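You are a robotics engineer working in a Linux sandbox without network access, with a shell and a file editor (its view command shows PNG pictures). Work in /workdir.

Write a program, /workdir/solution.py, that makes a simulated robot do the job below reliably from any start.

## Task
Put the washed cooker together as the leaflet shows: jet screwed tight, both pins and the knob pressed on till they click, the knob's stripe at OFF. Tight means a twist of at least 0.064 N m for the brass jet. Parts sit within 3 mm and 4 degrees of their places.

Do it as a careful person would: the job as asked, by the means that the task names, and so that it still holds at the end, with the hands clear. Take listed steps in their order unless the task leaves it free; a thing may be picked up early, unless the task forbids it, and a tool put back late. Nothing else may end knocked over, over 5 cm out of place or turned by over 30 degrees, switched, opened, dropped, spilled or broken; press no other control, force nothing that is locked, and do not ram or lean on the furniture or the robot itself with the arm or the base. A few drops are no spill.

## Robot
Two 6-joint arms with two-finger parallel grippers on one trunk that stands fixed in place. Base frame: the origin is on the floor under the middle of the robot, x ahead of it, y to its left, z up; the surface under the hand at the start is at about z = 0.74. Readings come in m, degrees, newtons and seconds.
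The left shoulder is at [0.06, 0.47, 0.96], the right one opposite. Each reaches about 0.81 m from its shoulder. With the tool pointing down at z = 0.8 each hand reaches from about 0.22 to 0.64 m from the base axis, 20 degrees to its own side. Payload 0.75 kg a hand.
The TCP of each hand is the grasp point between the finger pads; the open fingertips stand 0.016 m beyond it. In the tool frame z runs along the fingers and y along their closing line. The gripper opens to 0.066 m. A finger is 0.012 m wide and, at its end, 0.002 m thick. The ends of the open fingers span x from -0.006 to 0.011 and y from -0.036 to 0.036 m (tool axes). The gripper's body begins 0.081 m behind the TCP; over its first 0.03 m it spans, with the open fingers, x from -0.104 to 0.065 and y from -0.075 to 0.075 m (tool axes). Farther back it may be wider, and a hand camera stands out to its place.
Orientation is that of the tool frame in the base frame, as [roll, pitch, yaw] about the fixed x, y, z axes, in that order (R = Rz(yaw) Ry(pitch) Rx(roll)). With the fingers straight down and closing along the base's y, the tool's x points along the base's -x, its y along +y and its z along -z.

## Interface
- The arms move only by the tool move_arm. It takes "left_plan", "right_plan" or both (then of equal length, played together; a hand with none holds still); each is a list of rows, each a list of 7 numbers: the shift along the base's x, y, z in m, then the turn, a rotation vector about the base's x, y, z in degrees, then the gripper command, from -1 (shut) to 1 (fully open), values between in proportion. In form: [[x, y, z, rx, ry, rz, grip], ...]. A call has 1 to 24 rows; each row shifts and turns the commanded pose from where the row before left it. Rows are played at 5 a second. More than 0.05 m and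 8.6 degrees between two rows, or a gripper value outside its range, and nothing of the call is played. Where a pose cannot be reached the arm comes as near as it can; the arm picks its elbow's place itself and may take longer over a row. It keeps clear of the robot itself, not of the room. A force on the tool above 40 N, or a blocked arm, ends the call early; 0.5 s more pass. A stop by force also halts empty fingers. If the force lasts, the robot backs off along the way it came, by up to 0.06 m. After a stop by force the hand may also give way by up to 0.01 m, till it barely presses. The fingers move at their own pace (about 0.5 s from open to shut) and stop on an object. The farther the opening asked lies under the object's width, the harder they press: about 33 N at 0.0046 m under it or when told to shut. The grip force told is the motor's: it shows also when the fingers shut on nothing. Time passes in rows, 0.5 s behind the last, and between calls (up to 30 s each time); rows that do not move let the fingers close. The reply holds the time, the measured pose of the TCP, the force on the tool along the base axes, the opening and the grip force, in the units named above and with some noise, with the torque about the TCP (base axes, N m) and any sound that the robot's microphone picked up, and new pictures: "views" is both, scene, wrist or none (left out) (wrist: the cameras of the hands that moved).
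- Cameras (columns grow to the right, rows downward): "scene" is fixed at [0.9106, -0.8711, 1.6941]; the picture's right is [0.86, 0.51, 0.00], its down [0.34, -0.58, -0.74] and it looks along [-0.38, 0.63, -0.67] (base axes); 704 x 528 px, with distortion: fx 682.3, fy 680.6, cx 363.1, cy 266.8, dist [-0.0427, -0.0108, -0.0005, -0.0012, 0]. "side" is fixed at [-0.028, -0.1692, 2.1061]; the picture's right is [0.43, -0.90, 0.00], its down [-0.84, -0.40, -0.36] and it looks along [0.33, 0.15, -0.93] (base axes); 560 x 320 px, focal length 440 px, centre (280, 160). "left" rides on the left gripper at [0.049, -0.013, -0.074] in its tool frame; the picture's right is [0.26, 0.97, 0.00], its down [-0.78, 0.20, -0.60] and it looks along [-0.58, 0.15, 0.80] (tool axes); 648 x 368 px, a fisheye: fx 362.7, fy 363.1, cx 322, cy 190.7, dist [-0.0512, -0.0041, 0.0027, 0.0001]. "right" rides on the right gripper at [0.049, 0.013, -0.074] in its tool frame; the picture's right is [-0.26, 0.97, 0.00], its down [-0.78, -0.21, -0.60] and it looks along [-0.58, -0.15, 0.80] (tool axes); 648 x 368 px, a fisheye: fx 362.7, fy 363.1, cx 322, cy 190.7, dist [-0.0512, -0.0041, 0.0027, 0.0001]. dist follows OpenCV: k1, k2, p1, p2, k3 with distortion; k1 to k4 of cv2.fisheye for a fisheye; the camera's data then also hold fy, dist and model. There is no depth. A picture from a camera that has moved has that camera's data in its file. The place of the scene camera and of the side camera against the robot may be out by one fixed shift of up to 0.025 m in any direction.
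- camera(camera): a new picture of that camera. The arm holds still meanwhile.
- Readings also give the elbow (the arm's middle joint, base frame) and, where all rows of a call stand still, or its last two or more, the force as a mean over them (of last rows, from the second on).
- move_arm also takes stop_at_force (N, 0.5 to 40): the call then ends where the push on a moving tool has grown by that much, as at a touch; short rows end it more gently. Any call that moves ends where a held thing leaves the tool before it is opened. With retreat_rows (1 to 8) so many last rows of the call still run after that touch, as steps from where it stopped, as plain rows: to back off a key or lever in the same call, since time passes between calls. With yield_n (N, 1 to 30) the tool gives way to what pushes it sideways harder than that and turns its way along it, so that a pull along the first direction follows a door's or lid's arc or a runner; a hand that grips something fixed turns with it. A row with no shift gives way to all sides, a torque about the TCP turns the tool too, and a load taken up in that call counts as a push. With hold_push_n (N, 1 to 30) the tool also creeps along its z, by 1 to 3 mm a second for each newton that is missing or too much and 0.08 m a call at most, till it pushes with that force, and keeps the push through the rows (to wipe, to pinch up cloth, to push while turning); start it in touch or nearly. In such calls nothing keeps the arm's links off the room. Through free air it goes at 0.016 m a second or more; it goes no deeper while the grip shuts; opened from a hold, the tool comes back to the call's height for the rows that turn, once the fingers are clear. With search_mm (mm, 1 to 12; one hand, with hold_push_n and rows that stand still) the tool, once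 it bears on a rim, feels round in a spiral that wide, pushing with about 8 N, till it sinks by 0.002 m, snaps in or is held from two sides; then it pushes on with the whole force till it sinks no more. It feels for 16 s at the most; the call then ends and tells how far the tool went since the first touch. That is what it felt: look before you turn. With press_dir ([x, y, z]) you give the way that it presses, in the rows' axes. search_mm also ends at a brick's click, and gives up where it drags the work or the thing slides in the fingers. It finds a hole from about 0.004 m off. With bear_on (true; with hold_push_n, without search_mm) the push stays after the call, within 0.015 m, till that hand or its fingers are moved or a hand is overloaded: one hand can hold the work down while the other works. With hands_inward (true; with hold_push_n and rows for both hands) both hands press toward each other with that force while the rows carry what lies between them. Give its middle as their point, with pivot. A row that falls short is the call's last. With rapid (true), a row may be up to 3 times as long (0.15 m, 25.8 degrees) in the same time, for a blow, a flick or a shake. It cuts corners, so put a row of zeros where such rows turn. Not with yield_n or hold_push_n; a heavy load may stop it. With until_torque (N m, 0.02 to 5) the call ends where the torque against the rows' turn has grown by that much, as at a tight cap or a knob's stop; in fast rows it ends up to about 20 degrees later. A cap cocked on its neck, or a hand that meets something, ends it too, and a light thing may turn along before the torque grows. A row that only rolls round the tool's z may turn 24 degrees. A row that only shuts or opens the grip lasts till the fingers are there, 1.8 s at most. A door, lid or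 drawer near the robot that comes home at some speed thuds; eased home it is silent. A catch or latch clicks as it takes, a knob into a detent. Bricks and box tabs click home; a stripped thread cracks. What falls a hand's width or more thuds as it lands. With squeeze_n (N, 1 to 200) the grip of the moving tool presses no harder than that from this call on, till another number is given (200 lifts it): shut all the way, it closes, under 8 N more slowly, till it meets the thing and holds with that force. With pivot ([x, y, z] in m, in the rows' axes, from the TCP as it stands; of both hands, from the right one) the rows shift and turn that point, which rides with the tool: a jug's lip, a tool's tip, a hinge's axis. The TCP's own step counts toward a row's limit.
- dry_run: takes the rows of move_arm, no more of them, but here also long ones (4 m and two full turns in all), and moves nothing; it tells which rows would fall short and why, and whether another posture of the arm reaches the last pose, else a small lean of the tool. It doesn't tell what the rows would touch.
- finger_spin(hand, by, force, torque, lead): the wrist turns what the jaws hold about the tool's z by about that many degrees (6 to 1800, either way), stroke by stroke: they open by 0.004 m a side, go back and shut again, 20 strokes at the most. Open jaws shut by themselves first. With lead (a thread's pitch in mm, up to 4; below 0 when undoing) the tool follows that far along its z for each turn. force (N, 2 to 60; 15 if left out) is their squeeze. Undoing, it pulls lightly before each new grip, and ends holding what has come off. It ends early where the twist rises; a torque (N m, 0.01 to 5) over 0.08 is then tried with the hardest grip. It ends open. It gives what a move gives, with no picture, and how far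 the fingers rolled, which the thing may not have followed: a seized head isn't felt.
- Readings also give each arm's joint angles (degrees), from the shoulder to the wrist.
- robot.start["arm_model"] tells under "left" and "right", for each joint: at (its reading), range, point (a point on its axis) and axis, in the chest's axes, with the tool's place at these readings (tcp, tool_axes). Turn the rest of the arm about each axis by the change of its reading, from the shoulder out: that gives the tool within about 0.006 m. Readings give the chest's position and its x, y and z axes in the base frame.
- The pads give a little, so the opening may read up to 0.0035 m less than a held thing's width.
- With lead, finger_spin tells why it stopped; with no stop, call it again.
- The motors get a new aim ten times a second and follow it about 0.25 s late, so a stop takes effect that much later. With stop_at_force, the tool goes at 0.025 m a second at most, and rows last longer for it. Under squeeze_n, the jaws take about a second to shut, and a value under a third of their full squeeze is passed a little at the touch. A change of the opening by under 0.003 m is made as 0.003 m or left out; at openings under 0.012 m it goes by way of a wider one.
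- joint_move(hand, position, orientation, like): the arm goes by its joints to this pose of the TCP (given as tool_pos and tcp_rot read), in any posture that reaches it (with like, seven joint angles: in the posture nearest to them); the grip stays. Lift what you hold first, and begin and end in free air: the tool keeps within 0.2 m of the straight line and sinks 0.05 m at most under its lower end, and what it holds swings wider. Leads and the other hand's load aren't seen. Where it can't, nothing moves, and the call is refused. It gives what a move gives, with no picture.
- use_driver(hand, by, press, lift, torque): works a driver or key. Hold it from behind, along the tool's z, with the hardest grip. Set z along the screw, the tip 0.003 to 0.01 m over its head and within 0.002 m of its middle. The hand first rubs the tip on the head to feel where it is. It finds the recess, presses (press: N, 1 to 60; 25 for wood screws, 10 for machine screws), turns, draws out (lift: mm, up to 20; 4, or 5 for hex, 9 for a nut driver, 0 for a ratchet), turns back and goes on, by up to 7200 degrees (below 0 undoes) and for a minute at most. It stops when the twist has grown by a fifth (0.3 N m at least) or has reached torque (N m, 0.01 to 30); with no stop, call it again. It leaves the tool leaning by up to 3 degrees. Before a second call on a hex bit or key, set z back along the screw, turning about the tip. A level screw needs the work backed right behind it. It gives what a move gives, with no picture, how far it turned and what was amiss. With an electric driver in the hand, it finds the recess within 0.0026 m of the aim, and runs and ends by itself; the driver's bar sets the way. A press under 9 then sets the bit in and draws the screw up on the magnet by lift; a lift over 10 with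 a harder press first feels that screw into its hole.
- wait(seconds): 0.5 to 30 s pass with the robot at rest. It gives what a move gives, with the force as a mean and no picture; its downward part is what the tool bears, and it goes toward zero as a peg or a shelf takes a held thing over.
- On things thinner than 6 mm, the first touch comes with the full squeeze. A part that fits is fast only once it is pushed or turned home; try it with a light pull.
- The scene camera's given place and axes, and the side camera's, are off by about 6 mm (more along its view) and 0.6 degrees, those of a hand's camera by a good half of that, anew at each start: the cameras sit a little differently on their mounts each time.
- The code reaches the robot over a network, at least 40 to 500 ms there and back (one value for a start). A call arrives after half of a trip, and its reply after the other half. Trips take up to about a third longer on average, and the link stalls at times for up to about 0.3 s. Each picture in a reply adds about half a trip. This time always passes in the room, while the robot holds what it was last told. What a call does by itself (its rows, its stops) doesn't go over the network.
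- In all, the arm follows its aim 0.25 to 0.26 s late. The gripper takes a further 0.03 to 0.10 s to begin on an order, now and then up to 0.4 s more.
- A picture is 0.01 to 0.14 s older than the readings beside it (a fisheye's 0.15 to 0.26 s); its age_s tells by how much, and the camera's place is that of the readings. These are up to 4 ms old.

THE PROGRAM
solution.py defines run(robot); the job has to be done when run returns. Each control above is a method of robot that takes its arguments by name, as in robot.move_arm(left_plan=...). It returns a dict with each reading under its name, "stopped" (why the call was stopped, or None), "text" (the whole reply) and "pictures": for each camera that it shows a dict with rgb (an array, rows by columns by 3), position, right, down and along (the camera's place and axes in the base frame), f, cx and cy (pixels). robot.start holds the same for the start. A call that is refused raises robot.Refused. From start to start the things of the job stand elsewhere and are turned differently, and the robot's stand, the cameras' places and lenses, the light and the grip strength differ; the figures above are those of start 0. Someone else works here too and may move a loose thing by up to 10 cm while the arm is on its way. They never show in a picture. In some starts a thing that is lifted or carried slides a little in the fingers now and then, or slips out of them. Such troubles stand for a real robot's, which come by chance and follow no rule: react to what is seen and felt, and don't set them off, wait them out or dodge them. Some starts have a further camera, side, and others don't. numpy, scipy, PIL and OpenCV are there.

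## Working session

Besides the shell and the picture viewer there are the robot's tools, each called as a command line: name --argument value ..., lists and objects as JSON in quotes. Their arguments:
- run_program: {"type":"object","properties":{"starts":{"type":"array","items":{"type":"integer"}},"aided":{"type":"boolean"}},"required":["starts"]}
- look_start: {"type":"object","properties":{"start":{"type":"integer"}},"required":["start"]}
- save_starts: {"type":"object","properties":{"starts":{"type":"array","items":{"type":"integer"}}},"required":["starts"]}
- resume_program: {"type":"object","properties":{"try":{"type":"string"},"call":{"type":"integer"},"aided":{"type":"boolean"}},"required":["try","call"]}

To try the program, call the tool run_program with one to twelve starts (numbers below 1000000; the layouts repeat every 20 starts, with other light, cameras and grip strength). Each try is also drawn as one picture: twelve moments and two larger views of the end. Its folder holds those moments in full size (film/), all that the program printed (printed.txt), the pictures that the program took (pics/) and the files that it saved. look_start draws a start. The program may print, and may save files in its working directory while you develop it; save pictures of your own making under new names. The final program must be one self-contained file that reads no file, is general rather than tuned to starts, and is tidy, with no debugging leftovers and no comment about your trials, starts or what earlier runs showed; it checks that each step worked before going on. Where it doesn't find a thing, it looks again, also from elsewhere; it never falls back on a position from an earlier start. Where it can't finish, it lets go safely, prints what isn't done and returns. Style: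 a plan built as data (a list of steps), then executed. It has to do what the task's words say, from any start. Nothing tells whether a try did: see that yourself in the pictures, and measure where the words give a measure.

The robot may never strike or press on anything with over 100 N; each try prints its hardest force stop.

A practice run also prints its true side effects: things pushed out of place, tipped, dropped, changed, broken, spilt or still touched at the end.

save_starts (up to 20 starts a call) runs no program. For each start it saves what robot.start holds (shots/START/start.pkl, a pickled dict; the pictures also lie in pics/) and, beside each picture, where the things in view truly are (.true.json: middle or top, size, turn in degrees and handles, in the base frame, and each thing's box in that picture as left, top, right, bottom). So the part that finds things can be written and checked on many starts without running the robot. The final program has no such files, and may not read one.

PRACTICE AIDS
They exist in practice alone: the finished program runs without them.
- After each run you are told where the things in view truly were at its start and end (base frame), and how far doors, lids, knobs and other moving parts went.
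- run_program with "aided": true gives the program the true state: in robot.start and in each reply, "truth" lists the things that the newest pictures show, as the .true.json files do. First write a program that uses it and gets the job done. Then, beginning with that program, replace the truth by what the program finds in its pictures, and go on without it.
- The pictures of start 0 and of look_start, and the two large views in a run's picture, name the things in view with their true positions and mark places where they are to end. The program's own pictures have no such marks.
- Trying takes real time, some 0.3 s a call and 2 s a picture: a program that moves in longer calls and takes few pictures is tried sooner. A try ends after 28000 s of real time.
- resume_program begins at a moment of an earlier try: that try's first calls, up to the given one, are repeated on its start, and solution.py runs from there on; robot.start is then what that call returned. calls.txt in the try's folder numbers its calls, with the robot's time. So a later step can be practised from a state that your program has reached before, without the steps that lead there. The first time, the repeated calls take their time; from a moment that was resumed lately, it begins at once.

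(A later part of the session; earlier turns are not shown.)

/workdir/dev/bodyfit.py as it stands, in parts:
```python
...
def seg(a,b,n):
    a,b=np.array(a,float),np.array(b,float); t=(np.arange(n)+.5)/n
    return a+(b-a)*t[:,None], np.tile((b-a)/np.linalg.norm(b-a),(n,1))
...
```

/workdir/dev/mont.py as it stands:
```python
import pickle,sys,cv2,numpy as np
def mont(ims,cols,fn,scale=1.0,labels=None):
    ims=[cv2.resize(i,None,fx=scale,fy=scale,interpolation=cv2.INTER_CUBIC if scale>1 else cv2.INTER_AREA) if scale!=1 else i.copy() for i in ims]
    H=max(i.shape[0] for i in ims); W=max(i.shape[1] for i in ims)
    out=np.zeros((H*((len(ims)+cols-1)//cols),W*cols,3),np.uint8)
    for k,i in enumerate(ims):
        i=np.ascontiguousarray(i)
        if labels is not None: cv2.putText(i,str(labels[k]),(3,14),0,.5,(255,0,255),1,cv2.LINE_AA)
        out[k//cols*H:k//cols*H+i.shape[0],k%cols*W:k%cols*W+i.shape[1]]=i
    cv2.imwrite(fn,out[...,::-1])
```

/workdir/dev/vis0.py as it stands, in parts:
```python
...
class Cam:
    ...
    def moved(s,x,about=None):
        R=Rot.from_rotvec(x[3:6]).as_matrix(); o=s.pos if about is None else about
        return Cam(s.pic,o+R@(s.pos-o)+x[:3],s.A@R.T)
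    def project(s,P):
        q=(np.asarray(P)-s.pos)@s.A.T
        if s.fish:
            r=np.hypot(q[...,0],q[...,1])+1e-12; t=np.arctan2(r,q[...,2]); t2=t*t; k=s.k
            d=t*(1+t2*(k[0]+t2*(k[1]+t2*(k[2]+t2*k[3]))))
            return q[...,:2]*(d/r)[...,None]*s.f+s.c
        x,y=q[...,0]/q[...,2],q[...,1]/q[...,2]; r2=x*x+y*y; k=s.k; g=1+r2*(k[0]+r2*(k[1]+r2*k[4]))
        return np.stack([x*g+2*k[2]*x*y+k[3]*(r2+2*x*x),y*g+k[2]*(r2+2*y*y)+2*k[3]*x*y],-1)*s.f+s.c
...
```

View /workdir/tmp/a.png

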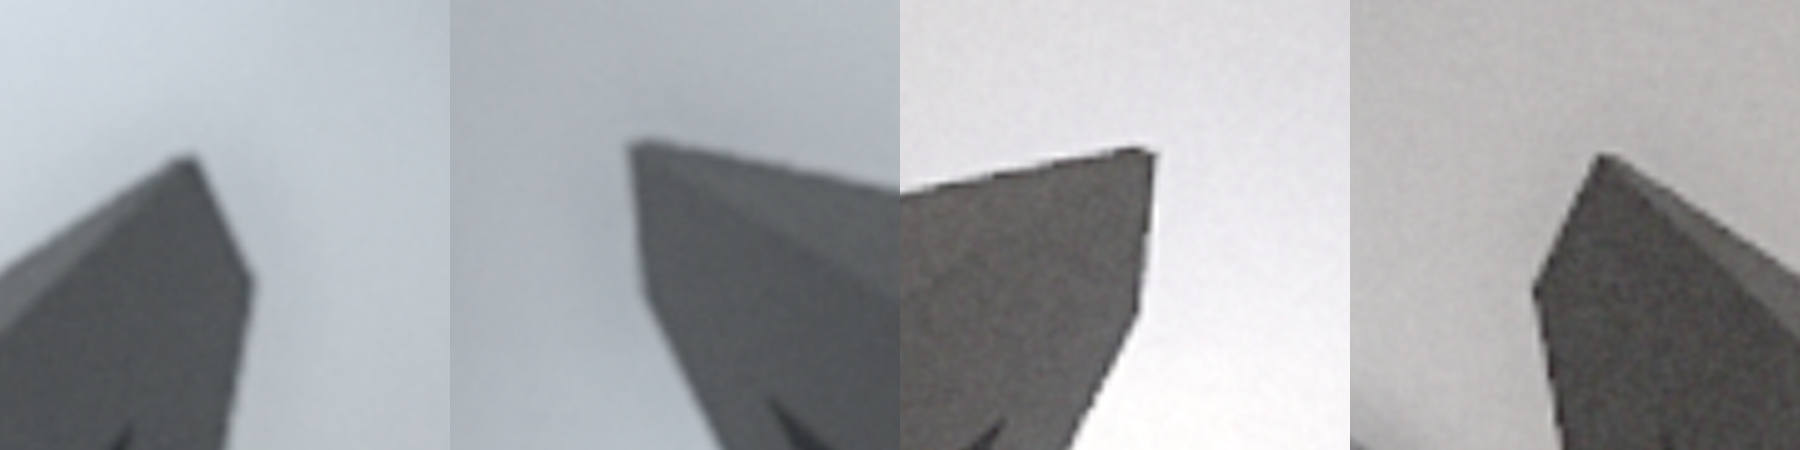

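```bash
cd /workdir/dev; cat > fing2.py <<'E'
from vis0 import *
from bodyfit import search,seg
np.set_printoptions(suppress=True,linewidth=200,precision=2)
L=pickle.load(open('../runs/007_start9/log.pkl','rb'))
def toolcam(l):
    c=Cam(l['pic']); return Cam(l['pic'],l['R'].T@(c.pos-l['p']),c.A@l['R'])
groups=[[L[i] for i in (0,1,2)],[L[i] for i in (6,7,8)]]
for s in range(20):
    d=pickle.load(open(f'../shots/{s}/start.pkl','rb'))
    for sd in ('left','right'): groups.append([dict(pic=d['pictures'][sd],p=np.array(d[sd+'_tool_pos']),R=Rot.from_euler('xyz',d[sd+'_tcp_rot'],degrees=True).as_matrix(),open=d[sd+'_opening'],side=sd)])
g=np.array([6.5,16,-3.5,16.,-8,0,-14, 1.0,12,10.,-4])  # ax az bx bz | far end x y z(fixed) | thick, outer end x y z(fixed)
def model(g,op):
    P=[];T=[]
    for sg in (1,-1):
        f=lambda x,y,z:np.array([x,sg*(y+op*500),z])*1e-3
        for a,b,n in ((f(g[0],0,g[1]),f(g[2],0,g[3]),6),(f(g[2],0,g[3]),f(g[4],g[5],-14),14),(f(g[0],g[7],g[1]),f(g[8],g[9],-4),12)):
            p,t=seg(a+(b-a)*.08,b-(b-a)*.08,n); P.append(p); T.append(t)
    return np.vstack(P),np.vstack(T)
X=np.zeros((len(groups),6)); pri=np.array([.002]*3+[.004]*3)
for G in groups:
    for l in G: l['im']=cv2.GaussianBlur(np.sqrt(l['pic']['rgb'].astype(np.float32))*16,(0,0),.7); l['c']=toolcam(l)
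def srch(cam,im,P,T,r):
    p=cam.project(P); t=cam.project(P+T*1e-4)-p; t/=np.linalg.norm(t,axis=1)[:,None]; n=np.stack([t[:,1],-t[:,0]],1)
    s=np.arange(-r,r+.01,.25); Q=(p[:,None]+n[:,None]*s[None,:,None]).astype(np.float32); v=cv2.remap(im,Q[...,0],Q[...,1],cv2.INTER_CUBIC).mean(2)**2/256
    d=np.abs(v[:,4:]-v[:,:-4]); k=d.argmax(1); return p+n*s[2:-2][k][:,None],n,np.clip(d.max(1)/20,0,1)
for it,r in enumerate([20,20,16,12,10,8,6,5,4,4,3,3,3,3]):
    H=np.eye(11)/5**2; b=np.zeros(11); rs=[]
    for i,G in enumerate(groups):
        M=[srch(l['c'].moved(X[i]),l['im'],*model(g,l['open']),r) for l in G]
        f=lambda g,x:np.r_[np.concatenate([((l['c'].moved(x).project(model(g,l['open'])[0])-q)*n).sum(1)*w for l,(q,n,w) in zip(G,M)]),x/pri*.5]
        X[i]=least_squares(lambda x:f(g,x),X[i],loss='soft_l1',x_scale=pri).x
        e=f(g,X[i]); W=1/np.sqrt(1+(e/(r/4))**2); rs.append(np.median(abs(e)))
        Jg=np.stack([(f(g+d*.01,X[i])-e)/.01 for d in np.eye(11)],1)*W[:,None]; Jx=np.stack([(f(g,X[i]+d*1e-5)-e)/1e-5 for d in np.eye(6)],1)*W[:,None]
        Jg-=Jx@np.linalg.lstsq(Jx,Jg,rcond=None)[0]; H+=Jg.T@Jg; b-=Jg.T@(e*W)
    g=g+np.linalg.solve(H,b)
print(g,np.round(rs,2)); print('t',X[:,:3].mean(0)*1e3,X[:,:3].std(0)*1e3,'r',np.degrees(X[:,3:].mean(0)),np.degrees(X[:,3:].std(0)))
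tp=np.array([G[0]['c'].moved(x).pos*[1,1 if G[0]['side']=='right' else -1,1] for G,x in zip(groups,X)])*1e3; print('true cam',tp.mean(0),tp.std(0))
gp=np.array([G[0]['c'].pos*[1,1 if G[0]['side']=='right' else -1,1] for G,x in zip(groups,X)])*1e3; print('given cam',gp.mean(0),gp.std(0))
ims=[]
for i,j in ((0,0),(0,2),(1,1),(7,0)):
    l=groups[i][j]; im=cv2.resize(l['pic']['rgb'],None,fx=2,fy=2,interpolation=cv2.INTER_CUBIC)
    for p in l['c'].moved(X[i]).project(model(g,l['open'])[0]): cv2.circle(im,tuple(int(a) for a in ((p+.5)*2-.5)*16),20,(255,0,0),-1,cv2.LINE_AA,4)
    ims.append(im[150:600,200:1100])
mont(ims,2,'../tmp/a.png',.8)
E
python3 fing2.py
```

```text
[  7.98  15.48  -1.7   15.53 -12.09   2.8  -14.     2.62  12.06  10.47  -4.  ] [0.26 0.21 0.2  0.16 0.14 0.16 0.19 0.2  0.17 0.22 0.19 0.23 0.21 0.19 0.13 0.42 0.25 0.21 0.22 0.17 0.19 0.18 0.19 0.17 0.18 0.18 0.23 0.16 0.62 0.13 0.2  0.17 0.2  0.25 0.39 0.19 0.19 0.15 0.19
 0.14 0.19 0.11]
t [ 0.06 -0.66 -0.12] [3.24 6.22 4.31] r [-0.26 -0.09 -0.44] [1.17 0.48 3.92]
true cam [ 48.72  12.57 -73.86] [3.22 6.15 4.24]
given cam [ 48.66  12.81 -73.75] [0.53 0.62 0.74]
```

View /workdir/tmp/a.png

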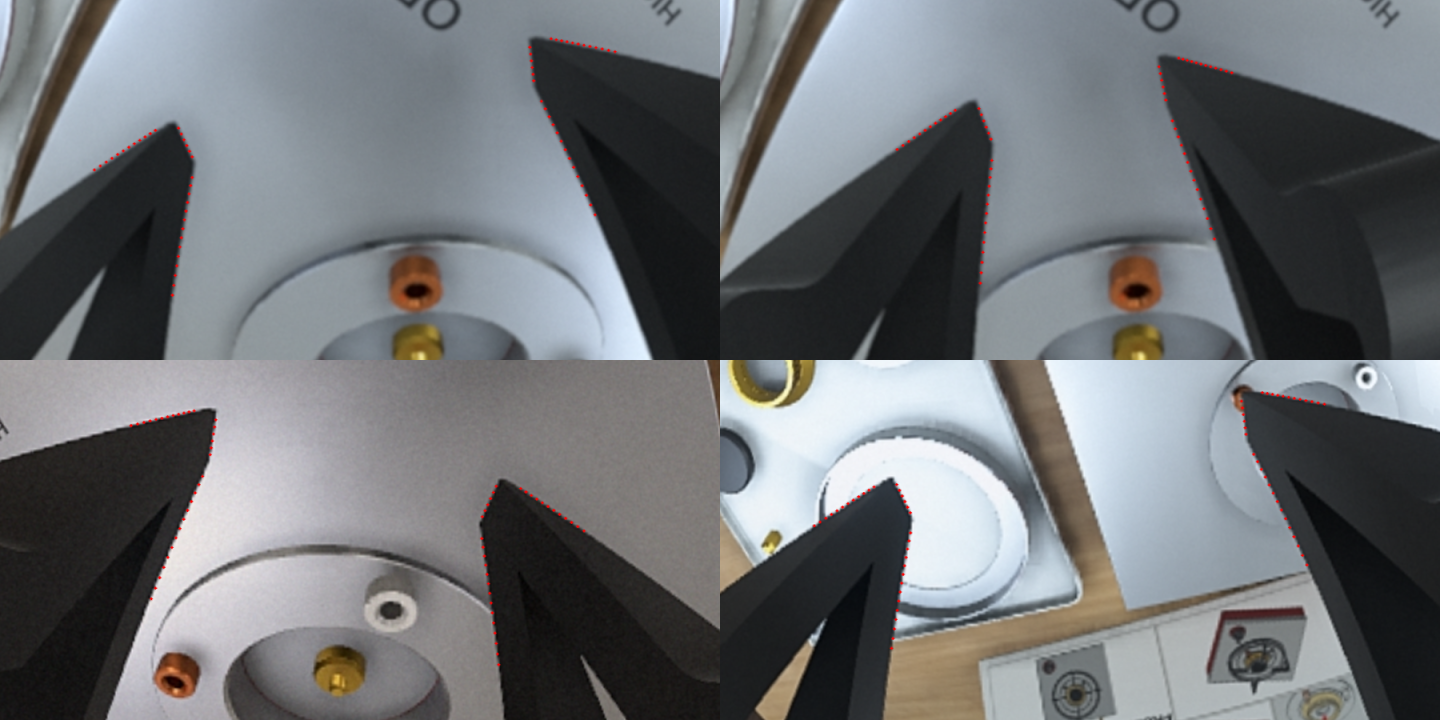

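```bash
cd /workdir/dev; cat >> fing2.py <<'E'
for i in range(0,len(groups),2): print(i//2-1,*[(groups[j][0]['side'][0],X[j,:3].round(4)*1e3,np.degrees(X[j,3:]).round(1)) for j in (i,i+1)])
E
python3 fing2.py | tail -21 | sed 's/array//g'
```

```text
-1 ('r', ([ 1.7,  0.4, -2.4]), ([-0.1,  0.2, -0.3])) ('l', ([-0.6, -0.3,  2.9]), ([-0.3,  0.4, -0.3]))
0 ('l', ([-0.2,  0.7, -0.5]), ([-0. ,  0.1, -0.1])) ('r', ([-1.1, -0. ,  3.3]), ([-0.2,  0. ,  0.1]))
1 ('l', ([0.3, 0.7, 0.6]), ([-0.4,  0. ,  0. ])) ('r', ([-1.8,  3. , -1.3]), ([-0. , -0.2,  0.1]))
2 ('l', ([-0.2, -4.6, -2.5]), ([ 0.2,  0. , -0.3])) ('r', ([ 1.8,  1.3, -4.6]), ([-0.2, -0.1,  0.1]))
3 ('l', ([ 1.7, -1.3, -2. ]), ([ 0.1, -0. ,  0. ])) ('r', ([-0.6,  1.3,  0.8]), ([-0.1, -0.2, -0. ]))
4 ('l', ([1. , 0.8, 4.5]), ([-0.1, -0. ,  0.2])) ('r', ([ 4.8,  1.5, -4.9]), ([ 0.1,  0.3, -0.2]))
5 ('l', ([-0.6,  1.2,  0.6]), ([-0., -0., -0.])) ('r', ([-1.4, -0.1, -6.4]), ([ 0.1, -0.2, -0.3]))
6 ('l', ([ 1.7, -3.1,  0.4]), ([ 0.3,  0.1, -0.3])) ('r', ([ -6. , -36.2,  18.6]), ([ -7.6,  -0.2, -19.9]))
7 ('l', ([ 0.3, -1.4,  1.9]), ([-0.6,  0.1,  0.3])) ('r', ([ 0.4, -0.9, -4.5]), ([0.2, 0.2, 0.4]))
8 ('l', ([ 0.6, -1. , -1.8]), ([ 0.1, -0.1,  0. ])) ('r', ([-2. ,  1.1, -4.2]), ([ 0.1, -0.1, -0.1]))
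9 ('l', ([ 0.1, -0.3,  2.9]), ([-0.1,  0.3, -0.1])) ('r', ([ 1.8,  0.4, -2.6]), ([-0. ,  0.2, -0.2]))
10 ('l', ([-4.6, -3.7,  0.5]), ([-0. , -0.2, -0.1])) ('r', ([-3.6,  0.7,  3.1]), ([-0.4, -0. ,  0. ]))
11 ('l', ([-3.6,  2.4,  0.2]), ([-0.1, -0. ,  0.2])) ('r', ([ 7.5,  1.4, -6.5]), ([ 0.1,  0.1, -0.1]))
12 ('l', ([ 1.5,  0.8, -3.7]), ([-0.5, -0.1,  0. ])) ('r', ([ 5.3,  3.6, -0.4]), ([-0.1,  0.1,  0.1]))
13 ('l', ([ -2.3, -10. ,   0.8]), ([ -0.4,  -1.6, -10.2])) ('r', ([ 0.9,  2.1, -1.4]), ([ 0. ,  0.2, -0. ]))
14 ('l', ([-3.6, -0.3,  2.6]), ([ 0.5,  0. , -0.2])) ('r', ([-3.3, -1.4,  0.6]), ([ 0.1, -0. , -0.2]))
15 ('l', ([ 2.4, -1.2, -0.8]), ([-0.2, -0. ,  0.1])) ('r', ([ 2.1, -0.4,  4.4]), ([-0. , -0. ,  0.4]))
16 ('l', ([ 9.7, 10.5, -1.4]), ([-0.1, -2.6, 12.3])) ('r', ([ 1.3, -0.4, -1.9]), ([-0.,  0., -0.]))
17 ('l', ([2.2, 3.6, 1. ]), ([-0.2, -0.2,  0.5])) ('r', ([-3.3,  0.5, -0.1]), ([-0.1, -0.1,  0. ]))
18 ('l', ([-2.2, -2.5,  2.3]), ([-0.1,  0.3, -0.2])) ('r', ([  4. ,   2.5, -10. ]), ([0.1, 0. , 0. ]))
19 ('l', ([-3.4, -0. ,  3.2]), ([-0.1, -0.1, -0.1])) ('r', ([-6. ,  0.7,  3.8]), ([-0.2, -0.2, -0.1]))
```

```bash
cd /workdir
mkdir -p src; cat > src/a_geometry.py <<'E'
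import cv2
import numpy as np
from scipy.optimize import least_squares
from scipy.spatial.transform import Rotation

MM = 0.001
DEG = np.pi / 180
UP = np.array([0.0, 0.0, 1.0])


class Trouble(Exception):
    """A step could not be done."""


# ---------------------------------------------------------------- poses (4 x 4)

def frame(at=(0, 0, 0), axes=np.eye(3)):
    pose = np.eye(4)
    pose[:3, :3], pose[:3, 3] = axes, at
    return pose


def spin(rotvec):
    return cv2.Rodrigues(np.asarray(rotvec, float))[0]


def rotvec(axes):
    return Rotation.from_matrix(axes).as_rotvec()


def about(axis, degrees):
    return spin(np.eye(3)["xyz".index(axis)] * degrees * DEG)


def upright(at, yaw=0.0):
    return frame(at, about("z", yaw))


def inverse(pose):
    return frame(-pose[:3, :3].T @ pose[:3, 3], pose[:3, :3].T)


def carry(pose, points):
    return np.asarray(points, float) @ pose[:3, :3].T + pose[:3, 3]


def nudged(pose, twist):
    """The pose shifted by twist[:3] and turned about its own origin by twist[3:]."""
    return frame(pose[:3, 3] + twist[:3], spin(twist[3:]) @ pose[:3, :3])


def shifted(pose, by):
    return frame(pose[:3, 3] + by, pose[:3, :3])


def gap(start, end):
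    """The twist that takes one pose to another."""
    return np.r_[end[:3, 3] - start[:3, 3], rotvec(end[:3, :3] @ start[:3, :3].T)]


def heading(vector):
    return np.arctan2(vector[1], vector[0]) / DEG


def yaw_of(pose):
    return heading(pose[:3, 0])


def tilt_of(pose):
    return np.arccos(np.clip(pose[2, 2], -1, 1)) / DEG


def wrap(degrees, period=360):
    return (degrees + period / 2) % period - period / 2


def flat(vector):
    return float(np.hypot(vector[0], vector[1]))


def unit(vectors):
    return vectors / (np.linalg.norm(vectors, axis=-1, keepdims=True) + 1e-12)


def squared_up(axes):
    u, _, v = np.linalg.svd(np.array(axes, float))
    return u @ v


def spread(*sigmas):
    """Standard deviations of a pose: three in mm, three in degrees."""
    return np.array(sigmas, float) * ([MM] * 3 + [DEG] * 3)
E
cat > src/b_shapes.py <<'E'


# ---------------------------------------------------------------- shapes (sizes in mm)

SKIN = 0.35 * MM


def line(a, b, step):
    """Points along a straight edge, and its direction at each."""
    count = max(1, int(np.linalg.norm(b - a) / step))
    return a + (b - a) * ((np.arange(count) + 0.5) / count)[:, None], np.tile(unit(b - a), (count, 1))


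def slab(points, eye, low, high):
    """The stretch (0 to 1) of each sight line that runs between two heights."""
    rise = eye[2] - points[:, 2]
    rise = np.where(abs(rise) < 1e-9, 1e-9, rise)
    a, b = (low + SKIN - points[:, 2]) / rise, (high - SKIN - points[:, 2]) / rise
    return np.maximum(np.minimum(a, b), 0), np.minimum(np.maximum(a, b), 1)


class Round:
    """A disc, ring or cone. Rims: T and B are its top and bottom, t and b its bore's, S its sides."""

    def __init__(self, low, high, radius, bore=0, top=None, at=(0, 0), colour="grey", rims="TBtbS"):
        self.low, self.high, self.radius, self.bore = low * MM, high * MM, radius * MM, bore * MM
        self.top = self.radius if top is None else top * MM
        self.at, self.colour, self.rims = np.r_[at, 0] * MM, colour, rims

    def circle(self, radius, height, step):
        count = int(np.clip(2 * np.pi * radius / step, 10, 72))
        angle = np.arange(count) * 2 * np.pi / count
        out = np.c_[np.cos(angle), np.sin(angle), np.zeros(count)]
        return self.at + radius * out + height * UP, np.cross(UP, out)

    def edges(self, eye, step):
        rims = dict(T=(self.top, self.high), B=(self.radius, self.low),
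                    t=(self.bore, self.high), b=(self.bore, self.low))
        found = [self.circle(*rim, step) for key, rim in rims.items() if key in self.rims and rim[0]]
        away = eye - self.at
        if "S" in self.rims and flat(away) > 1.5 * self.radius:
            for side in (-1, 1):
                out = about("z", heading(away) + side * np.arccos(self.radius / flat(away)) / DEG)[:, 0]
                found.append(line(self.at + self.radius * out + self.low * UP,
                                  self.at + self.top * out + self.high * UP, step))
        return found

    def skin(self, step):
        levels = (0.25, 0.75)
        top = [self.circle(self.bore + k * (self.top - self.bore), self.high, step)[0] for k in levels]
        wall = [self.circle(self.radius + k * (self.top - self.radius),
                            self.low + k * (self.high - self.low), step)[0] for k in levels]
        return np.vstack(top + wall)

    def hides(self, points, eye):
        first, last = slab(points, eye, self.low, self.high)
        start, way = (points - self.at)[:, :2], (eye - points)[:, :2]
        nearest = np.clip(-(start * way).sum(1) / ((way * way).sum(1) + 1e-12), first, last)
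        near, a, b = (np.linalg.norm(start + way * t[:, None], axis=1) for t in (nearest, first, last))
        return (first < last) & (near < min(self.radius, self.top) - SKIN) & (np.maximum(a, b) > self.bore + SKIN)


class Prism:
    """An upright prism on a convex outline that runs anticlockwise."""

    def __init__(self, low, high, outline, colour="grey", rims="TBS"):
        self.low, self.high, self.colour, self.rims = low * MM, high * MM, colour, rims
        self.corners = np.c_[outline, np.zeros(len(outline))] * MM
        self.next = np.roll(self.corners, -1, 0)

    def edges(self, eye, step):
        found = []
        for a, b in zip(self.corners, self.next):
            low, high = self.low * UP, self.high * UP
            ends = dict(T=(a + high, b + high), B=(a + low, b + low), S=(a + low, a + high))
            found += [line(*ends[key], max(step, np.linalg.norm(b - a) / 40)) for key in self.rims]
        return found

    def skin(self, step):
        middle = self.corners.mean(0)
        rim = np.vstack([line(a, b, step)[0] for a, b in zip(self.corners, self.next)])
        return np.vstack([(rim + middle) / 2 + self.high * UP, rim + (self.low + self.high) / 2 * UP])

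    def hides(self, points, eye):
        first, last = slab(points, eye, self.low, self.high)
        for a, b in zip(self.corners, self.next):
            out = unit(np.cross(b - a, UP))
            outside, rate = (points - a) @ out + SKIN, (eye - points) @ out
            crossing = -outside / np.where(abs(rate) < 1e-9, 1e-9, rate)
            first = np.where(rate < 0, np.maximum(first, crossing), first)
            last = np.where(rate < 0, last, np.minimum(last, crossing))
        return first < last


def box(x0, x1, y0, y1, yaw=0):
    return np.array([(x0, y0), (x1, y0), (x1, y1), (x0, y1)]) @ about("z", yaw)[:2, :2].T


def polygon(radius, sides):
    return np.array([about("z", k * 360 / sides)[:2, 0] * radius for k in range(sides)])


def hidden(solids, pose, points, eye):
    """Which points the solids, standing at pose, hide from the eye."""
    back = inverse(pose)
    points, eye = carry(back, points), carry(back, eye)
    return np.any([solid.hides(points, eye) for solid in solids], 0)


def outline(solids, pose, eye, step):
    """The visible edges of the solids, in their own frame: points and directions."""
    eye = carry(inverse(pose), eye)
    edges = [edge for solid in solids for edge in solid.edges(eye, step)]
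    points, ways = (np.vstack(column) for column in zip(*edges))
    seen = ~hidden(solids, np.eye(4), points, eye)
    return points[seen], ways[seen]
E
cat > src/c_view.py <<'E'


# ---------------------------------------------------------------- pictures

# One finger in the tool frame (mm; y counts from its inner face): its crisp edges, and its bulk.
FINGER_EDGES = np.array([[(7.2, 0, 15.5), (-0.9, 0, 15.5)],
                         [(-2.5, 0.2, 13.1), (-11.3, 2.6, -11.6)],
                         [(8.3, 3.2, 13.9), (11.7, 9.8, -2.4)]]) * MM
FINGER_BULK = [np.array(points) * MM for points in (
    [(8, 0, 15.5), (8, 2.6, 15.5), (-1.7, 0, 15.5), (-1.7, 2.6, 15.5),
     (22, 0, -52), (22, 30, -52), (-26, 5, -52), (-26, 30, -52)],
    [(20 + 15 * np.cos(a), y, -48 + 15 * np.sin(a)) for a in np.arange(12) * np.pi / 6 for y in (0, 32)])]


def on_fingers(points, opening):
    """Points of one finger, laid on both."""
    return [(points + [0, opening / 2, 0]) * [1, side, 1] for side in (1, -1)]


def sample(image, pixels):
    """The image at these pixels, and 0 outside it."""
    grid = np.asarray(pixels, np.float32).reshape(-1, 2)
    count = len(grid)
    grid = np.pad(grid, ((0, -count % 256), (0, 0))).reshape(-1, 256, 2)
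    values = cv2.remap(image, grid, None, cv2.INTER_LINEAR)
    return values.reshape(-1, *image.shape[2:])[:count].reshape(*np.shape(pixels)[:-1], *image.shape[2:])


class View:
    """A picture of a hand's fisheye camera, taken from a known pose."""

    def __init__(self, picture, pose):
        self.rgb, self.pose = picture["rgb"], pose
        self.focal = np.array([picture["f"], picture["fy"]])
        self.centre = np.array([picture["cx"], picture["cy"]])
        self.dist = np.array(picture["dist"][:4])
        self.image = cv2.GaussianBlur(self.rgb.astype(np.float32), (0, 0), 0.7)
        self.free = np.pad(np.ones(np.array(self.rgb.shape[:2]) - 4, np.float32), 2)
        self.blockers = []

    @property
    def eye(self):
        return self.pose[:3, 3]

    def bend(self, angle):
        return 1 + angle ** 2 * np.polyval(self.dist[::-1], angle ** 2)

    def project(self, points):
        local = (points - self.eye) @ self.pose[:3, :3]
        off = np.hypot(local[..., 0], local[..., 1]) + 1e-12
        angle = np.minimum(np.arctan2(off, local[..., 2]), 1.5)
        return local[..., :2] * (angle * self.bend(angle) / off)[..., None] * self.focal + self.centre

    def ray(self, pixels):
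        off = (np.asarray(pixels, float) - self.centre) / self.focal
        angle = bent = np.linalg.norm(off, axis=-1, keepdims=True) + 1e-12
        for _ in range(8):
            angle = bent / self.bend(angle)
        return np.concatenate([off / bent * np.sin(angle), np.cos(angle)], -1) @ self.pose[:3, :3].T

    def on_level(self, pixels, height):
        ray = self.ray(pixels)
        return self.eye + ray * ((height - self.eye[2]) / np.minimum(ray[..., 2:], -1e-3))

    def mask_fingers(self, tool, opening):
        for bulk in FINGER_BULK:
            for finger in on_fingers(bulk, opening):
                between = np.linspace(0, 1, 9)[:, None, None, None]
                cloud = (finger[:, None] * between + finger[None] * (1 - between)).reshape(-1, 3)
                hull = cv2.convexHull(np.round(self.project(carry(tool, cloud))).astype(np.int32))
                cv2.fillConvexPoly(self.free, hull, 0)
                cv2.polylines(self.free, [hull], True, 0, 4)

    def sees(self, points):
        seen = sample(self.free, self.project(points)) > 0.99
        for solids, pose in self.blockers:
            seen &= ~hidden(solids, pose, points, self.eye)
        return seen

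    def across(self, points, ways):
        """Where edge points fall in the picture, and the direction across each edge."""
        pixels = self.project(points)
        along = unit(self.project(points + ways * 0.1 * MM) - pixels)
        return pixels, along[..., ::-1] * [1, -1]

    def find_edges(self, pixels, normals, reach):
        """For each point: how far along its normal the likeliest edge lies, and how clear it is."""
        steps = np.arange(-reach - 1.5, reach + 1.51, 0.5)
        comb = pixels[:, None] + normals[:, None] * steps[:, None]
        along = (normals[:, ::-1] * [1, -1])[:, None]
        profile = sum(sample(self.image, comb + k * along) for k in (-1, 0, 1)) / 3
        free = sample(self.free, comb) > 0.99
        slope = np.linalg.norm(profile[:, 2:] - profile[:, :-2], axis=2)
        slope *= 140 / (40 + (profile[:, 2:] + profile[:, :-2]).mean(2) / 2)
        left, middle, right = slope[:, :-2], slope[:, 1:-1], slope[:, 2:]
        peak = (middle >= left) & (middle > right) & free[:, :-4] & free[:, 4:]
        merit = peak * np.minimum(middle, 25 + middle / 10) * np.exp(-(steps[2:-2] / reach) ** 2)
        best = np.arange(len(pixels)), merit.argmax(1)
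        curve = np.minimum(left[best] - 2 * middle[best] + right[best], -1e-6)
        offset = steps[2:-2][best[1]] + np.clip(0.25 * (left[best] - right[best]) / curve, -0.25, 0.25)
        return offset, np.clip((middle[best] - 3) / 10, 0, 1) * peak[best]


class Fit:
    """A shape's pose as pictures show it."""

    def __init__(self, pose, matched=0.0, expected=0, information=None):
        self.pose, self.matched, self.expected, self.information = pose, matched, expected, information
        self.share = matched / max(expected, 12)


def fit_edges(views, edges_of, pose, sigma, reaches, start=None):
    """Moves a shape till its edges lie on those in the pictures; sigma is how far the pose may be off.

    edges_of(view, pose) gives the edges that should show; reaches are the search widths in pixels.
    """
    sigma = np.asarray(sigma)
    loose = sigma if sigma.ndim == 2 else np.diag(sigma)
    twist = np.zeros(6) if start is None else np.linalg.lstsq(loose, gap(pose, start), rcond=None)[0]
    fit = Fit(pose)
    for reach in reaches:
        now = nudged(pose, loose @ twist)
        offsets, weights, slopes = [], [], []
        for view in views:
            points, ways = edges_of(view, now)
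            points, ways = carry(now, points), ways @ now[:3, :3].T
            seen = view.sees(points)
            if not seen.any():
                continue
            points = points[seen]
            pixels, normals = view.across(points, ways[seen])
            offset, weight = view.find_edges(pixels, normals, reach)
            rate = np.stack([((view.project(points + 0.1 * MM * axis) - pixels) * normals).sum(1)
                             for axis in np.eye(3)], 1) / (0.1 * MM)
            offsets.append(offset)
            weights.append(weight)
            slopes.append(np.c_[rate, np.cross(points - now[:3, 3], rate)])
        if not offsets:
            return Fit(pose)
        offset, weight, slope = np.concatenate(offsets), np.concatenate(weights), np.vstack(slopes)
        scale, step = max(reach / 4, 0.7), np.zeros(6)
        for soft in (3, 2, 1.5, 1, 1):
            miss = offset - slope @ loose @ step
            trust = weight / (1 + (miss / (soft * scale)) ** 2) / (1.5 * scale) ** 2
            information = slope.T @ (slope * trust[:, None])
            step = np.linalg.solve(loose.T @ information @ loose + np.eye(6),
                                   loose.T @ slope.T @ (trust * offset) - twist)
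        miss = offset - slope @ loose @ step
        twist = twist + step
        fit = Fit(nudged(pose, loose @ twist), (weight * np.exp(-miss ** 2 / 2)).sum(), len(miss), information)
    return fit


def edges_of(solids):
    def edges(view, pose):
        pixel = np.linalg.norm(view.eye - pose[:3, 3]) / view.focal[0]
        return outline(solids, pose, view.eye, 3.5 * pixel)
    return edges


def fit_shape(views, solids, pose, sigma, reaches=(6, 4, 3, 2.5, 2), start=None):
    return fit_edges(views, edges_of(solids), pose, sigma, reaches, start)
E
cat > src/d_arm.py <<'E'


# ---------------------------------------------------------------- the arms

JOINTS = [0, 1, 3, 4, 5, 6]
STIFFNESS = np.array([43, 290, 240, 10.4, 40, 10.4])        # N m / rad
FULL_OPENING = 66 * MM
REACH = 0.588                                               # shoulder to wrist, the elbow still bent
HAND = 0.2                                                  # wrist to TCP
# How far the arm may differ from its readings: joint zeros, joint sag per N m, the tool's seat.
ERROR_SIZE = np.r_[np.array([0.7, 1, 1, 3, 3, 3, 0.08, 0.15, 0.5]) * DEG, spread(2, 2, 2, 0.3, 0.3, 0.3)]


def hand_axes(azimuth, lean=0.0):
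    """Fingers down, leaning toward the azimuth; they close across it, level."""
    return about("z", azimuth) @ about("y", 180 - lean)


class Chain:
    """An arm's kinematics, as read or corrected by its calibrated errors."""

    def __init__(self, model, chest):
        self.zero = np.array(model["at"])[JOINTS] * DEG
        self.limits = np.array(model["range"])[JOINTS] * DEG
        self.axes = unit(np.array(model["axis"])[JOINTS])
        self.points = np.array(model["point"])[JOINTS] + chest
        self.tool = frame(np.array(model["tcp"]) + chest, squared_up(model["tool_axes"]).T)
        self.shoulder = self.points[1]

    def links(self, joints):
        pose, axes, points = np.eye(4), [], []
        for axis, point, angle in zip(self.axes, self.points, joints - self.zero):
            axes.append(pose[:3, :3] @ axis)
            points.append(carry(pose, point))
            turn = spin(axis * angle)
            pose = pose @ frame(point - turn @ point, turn)
        pose, axes, points = pose @ self.tool, np.array(axes), np.array(points)
        return pose, np.c_[np.cross(axes, pose[:3, 3] - points), axes].T, points

    def weight_torques(self, joints):
        """Roughly what the arm's weight puts on the shoulder, the elbow and the wrist."""
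        pose, jacobian, points = self.links(joints)
        masses = [(points[1] + points[2]) / 2, points[3], (points[4] + pose[:3, 3]) / 2]
        return np.array([sum(np.cross(mass - points[joint], -8.5 * UP) @ jacobian[3:, joint] for mass in masses[k:])
                         for k, joint in enumerate((1, 2, 4))])

    def pose(self, joints, errors=None):
        if errors is None:
            return self.links(joints)[0]
        true = joints + errors[:6]
        true[[1, 2, 4]] += errors[6:9] * self.weight_torques(joints)
        return self.links(true)[0] @ frame(errors[9:12], spin(errors[12:]))

    def solve(self, pose, joints, errors=None):
        """The joints, near the given ones, that put the tool at this pose; None if there are none."""
        for _ in range(40):
            miss = gap(self.pose(joints, errors), pose)
            if np.linalg.norm(miss) < 1e-5:
                inside = (joints > self.limits[:, 0] + 2 * DEG) & (joints < self.limits[:, 1] - 2 * DEG)
                return joints if inside.all() and joints[2] > 20 * DEG else None
            jacobian = self.links(joints)[1]
            step = np.linalg.solve(jacobian.T @ jacobian + 1e-6 * np.eye(6), jacobian.T @ miss)
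            joints = joints + step * min(1, 0.3 / abs(step).max())
            joints[2] = max(joints[2], 15 * DEG)
        return None


class Arm:
    """One arm and its camera. Poses are true ones; the joints are steered to make up for their errors."""

    def __init__(self, robot, side):
        self.robot, self.side = robot, side
        self.chain = Chain(robot.start["arm_model"][side], np.array(robot.start["chest position"]))
        self.errors = np.zeros(15)
        self.read(robot.start)
        picture = robot.start["pictures"][side]
        camera = frame(picture["position"], squared_up([picture[k] for k in ("right", "down", "along")]).T)
        self.mount = inverse(self.chain.pose(self.joints)) @ camera
        self.grip = FULL_OPENING
        self.bias = np.array([0, -0.6, -0.3, 0, 0, 0]) * DEG      # command less the joints it brings about
        self.take_command()

    def read(self, reply):
        self.reply = reply
        coarse = np.array(reply[self.side + "_joint angles"])[JOINTS] * DEG
        told = frame(reply[self.side + "_tool_pos"],
                     Rotation.from_euler("xyz", reply[self.side + "_tcp_rot"], degrees=True).as_matrix())
        pose, jacobian, _ = self.chain.links(coarse)
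        trust = 1 / spread(0.06, 0.06, 0.06, 0.04, 0.04, 0.04)
        self.joints = coarse + np.linalg.lstsq(np.r_[jacobian * trust[:, None], np.eye(6) / (0.04 * DEG)],
                                               np.r_[gap(pose, told) * trust, np.zeros(6)], rcond=None)[0]
        self.opening = reply[self.side + "_opening"]
        self.force = np.array(reply.get(self.side + "_mean force", reply[self.side + "_contact_force"]))
        self.torque = np.array(reply[self.side + "_torque"])

    @property
    def tool(self):
        return self.chain.pose(self.joints, self.errors)

    def take_command(self):
        """Sets the robot's commanded pose to a known one, where the hand is now (in free air)."""
        self.goal, self.command = self.joints, self.chain.pose(self.joints + self.bias)
        angles = np.round(Rotation.from_matrix(self.command[:3, :3]).as_euler("xyz", degrees=True), 2)
        self.command = frame(np.round(self.command[:3, 3], 4),
                             Rotation.from_euler("xyz", angles, degrees=True).as_matrix())
        self.read(self.robot.joint_move(hand=self.side, position=self.command[:3, 3].tolist(),
                                        orientation=angles.tolist(),
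                                        like=np.insert(self.joints / DEG, 2, 0).tolist()))

    def play(self, commands, **options):
        """Plays joint commands, one a row. Tells why the robot stopped early, if it did."""
        grip = float(np.clip(2 * self.grip / FULL_OPENING - 1, -1, 1))
        rows, poses = [], [self.command]
        for command in commands:
            pose = self.chain.pose(command)
            size = gap(poses[-1], pose)
            pieces = int(max(np.linalg.norm(size[:3]) / 0.045, np.linalg.norm(size[3:]) / (8 * DEG))) + 1
            for left in range(pieces, 0, -1):
                twist = gap(poses[-1], pose) / left
                row = np.r_[np.round(twist[:3], 4), np.round(twist[3:] / DEG, 2)]
                poses.append(nudged(poses[-1], row * ([1] * 3 + [DEG] * 3)))
                rows.append(row.tolist() + [grip])
        for first in range(0, len(rows), 24):
            self.read(self.robot.move_arm(**{self.side + "_plan": rows[first:first + 24]}, **options))
            self.command = poses[min(first + 24, len(rows))]
            if self.reply["stopped"]:
                self.goal, self.command = self.joints, self.chain.pose(self.joints + self.bias)
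                return self.reply["stopped"]
        return None

    def solve(self, pose):
        return self.chain.solve(pose, self.goal, self.errors)

    def route(self, poses, step):
        """Joints along straight lines through these poses, step apart."""
        joints, here = [self.goal], self.chain.pose(self.goal, self.errors)
        for pose in poses:
            twist = gap(here, pose)
            count = int(max(np.linalg.norm(twist[:3]) / step, np.linalg.norm(twist[3:]) / min(5 * step, 7 * DEG))) + 1
            end = self.chain.solve(pose, joints[-1], self.errors)
            if end is None:
                raise Trouble(f"the {self.side} arm cannot reach {np.round(pose[:3, 3], 3)}")
            for k in range(1, count):
                between = self.chain.solve(nudged(here, twist * k / count), joints[-1], self.errors)
                joints.append(joints[-1] + (end - joints[-1]) / (count - k + 1) if between is None else between)
            joints.append(end)
            here = pose
        return joints[1:]

    def move(self, *poses, step=25 * MM, **options):
        route = self.route(poses, step)
        self.goal = route[-1]
        return self.play([joints + self.bias for joints in route], **options)

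    def rest(self, rows=1, **options):
        return self.play([self.goal + self.bias] * rows, **options)

    def set_grip(self, opening, **options):
        self.grip = opening
        return self.rest(3, **options)

    def settle(self, pose, within=1.5 * MM, tries=5):
        """Comes down onto a pose, always the same way so that friction repeats, till it is met."""
        out = unit((pose[:3, 3] - self.chain.shoulder) * [1, 1, 0])
        aside = shifted(pose, (-7 * out + 10 * np.cross(UP, out) + 18 * UP) * MM)
        for _ in range(tries):
            route = self.route([aside], 15 * MM)
            self.goal = route[-1]
            route += self.route([pose], 2.5 * MM)
            self.goal = route[-1]
            stopped = self.play([joints + self.bias for joints in route])
            if stopped:
                return stopped
            miss = gap(self.tool, pose)
            if flat(miss) < within and abs(miss[2]) < max(2 * within, 1.5 * MM) and flat(miss[3:]) < 0.8 * DEG:
                break
            self.bias = np.clip(self.bias + 0.85 * (self.goal - self.joints), -3 * DEG, 3 * DEG)
        return None

    def look(self):
        picture = self.robot.camera(camera=self.side)["pictures"][self.side]
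        told = frame(picture["position"], squared_up([picture[k] for k in ("right", "down", "along")]).T)
        view = View(picture, self.tool @ self.mount)
        view.tool, view.joints, view.opening, view.told = self.tool, self.joints, self.opening, told
        view.mask_fingers(view.tool, view.opening)
        return view
E
cd dev; cat > core.py <<'E'
import glob,sys,pickle
sys.path.insert(0,'/workdir/dev')
for _f in sorted(glob.glob('/workdir/src/*.py')): exec(compile(open(_f).read(),_f,'exec'))
from mont import mont
from lay import truth,short
np.set_printoptions(suppress=True,linewidth=200,precision=2)
def dots(im,px,k,col=(255,0,0),r=.7):
    for p in px:
        if np.all(abs(p)<2000): cv2.circle(im,tuple(int(a) for a in ((p+.5)*k-.5)*16),int(16*r),col,-1,cv2.LINE_AA,4)
def draw(view,items,k=2,crop=None):
    im=cv2.resize(view.rgb,None,fx=k,fy=k,interpolation=cv2.INTER_CUBIC)
    for (solids,pose),col in zip(items,[(255,0,0),(0,255,0),(0,0,255),(255,0,255),(0,255,255)]*5):
        P=carry(pose,edges_of(solids)(view,pose)[0]); dots(im,view.project(P[view.sees(P)]),k,col)
    if crop is not None:
        c=(view.project(crop[0])*k).astype(int); h=int(crop[1]*k); im=np.pad(im,((h,h),(h,h),(0,0)))
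        c=np.clip(c,0,[im.shape[1]-2*h,im.shape[0]-2*h]); im=im[c[1]:c[1]+2*h,c[0]:c[0]+2*h]
    return im
E
cat > t1.py <<'E'
from core import *
L=pickle.load(open('../runs/007_start9/log.pkl','rb'))
ims=[]
for i in (0,2,4,6,8,10):
    l=L[i]; pic=l['pic']; T=frame(l['p'],l['R']); c=inverse(T)@frame(pic['position'],squared_up([pic[k] for k in ("right", "down", "along")]).T)
    c=nudged(c,spread(1.7,.4,-2.4,-.1,.2,-.3) if i<6 else spread(-.6,-.3,2.9,-.3,.4,-.3))
    v=View(pic,c); v.mask_fingers(np.eye(4),l['open']); im=(255*(v.rgb/255)**.6).astype(np.uint8); im[...,0][v.free<.5]=140; ims.append(im)
mont(ims,3,'../tmp/a.png',.8)
E
python3 t1.py
```

```text
(no output)
```

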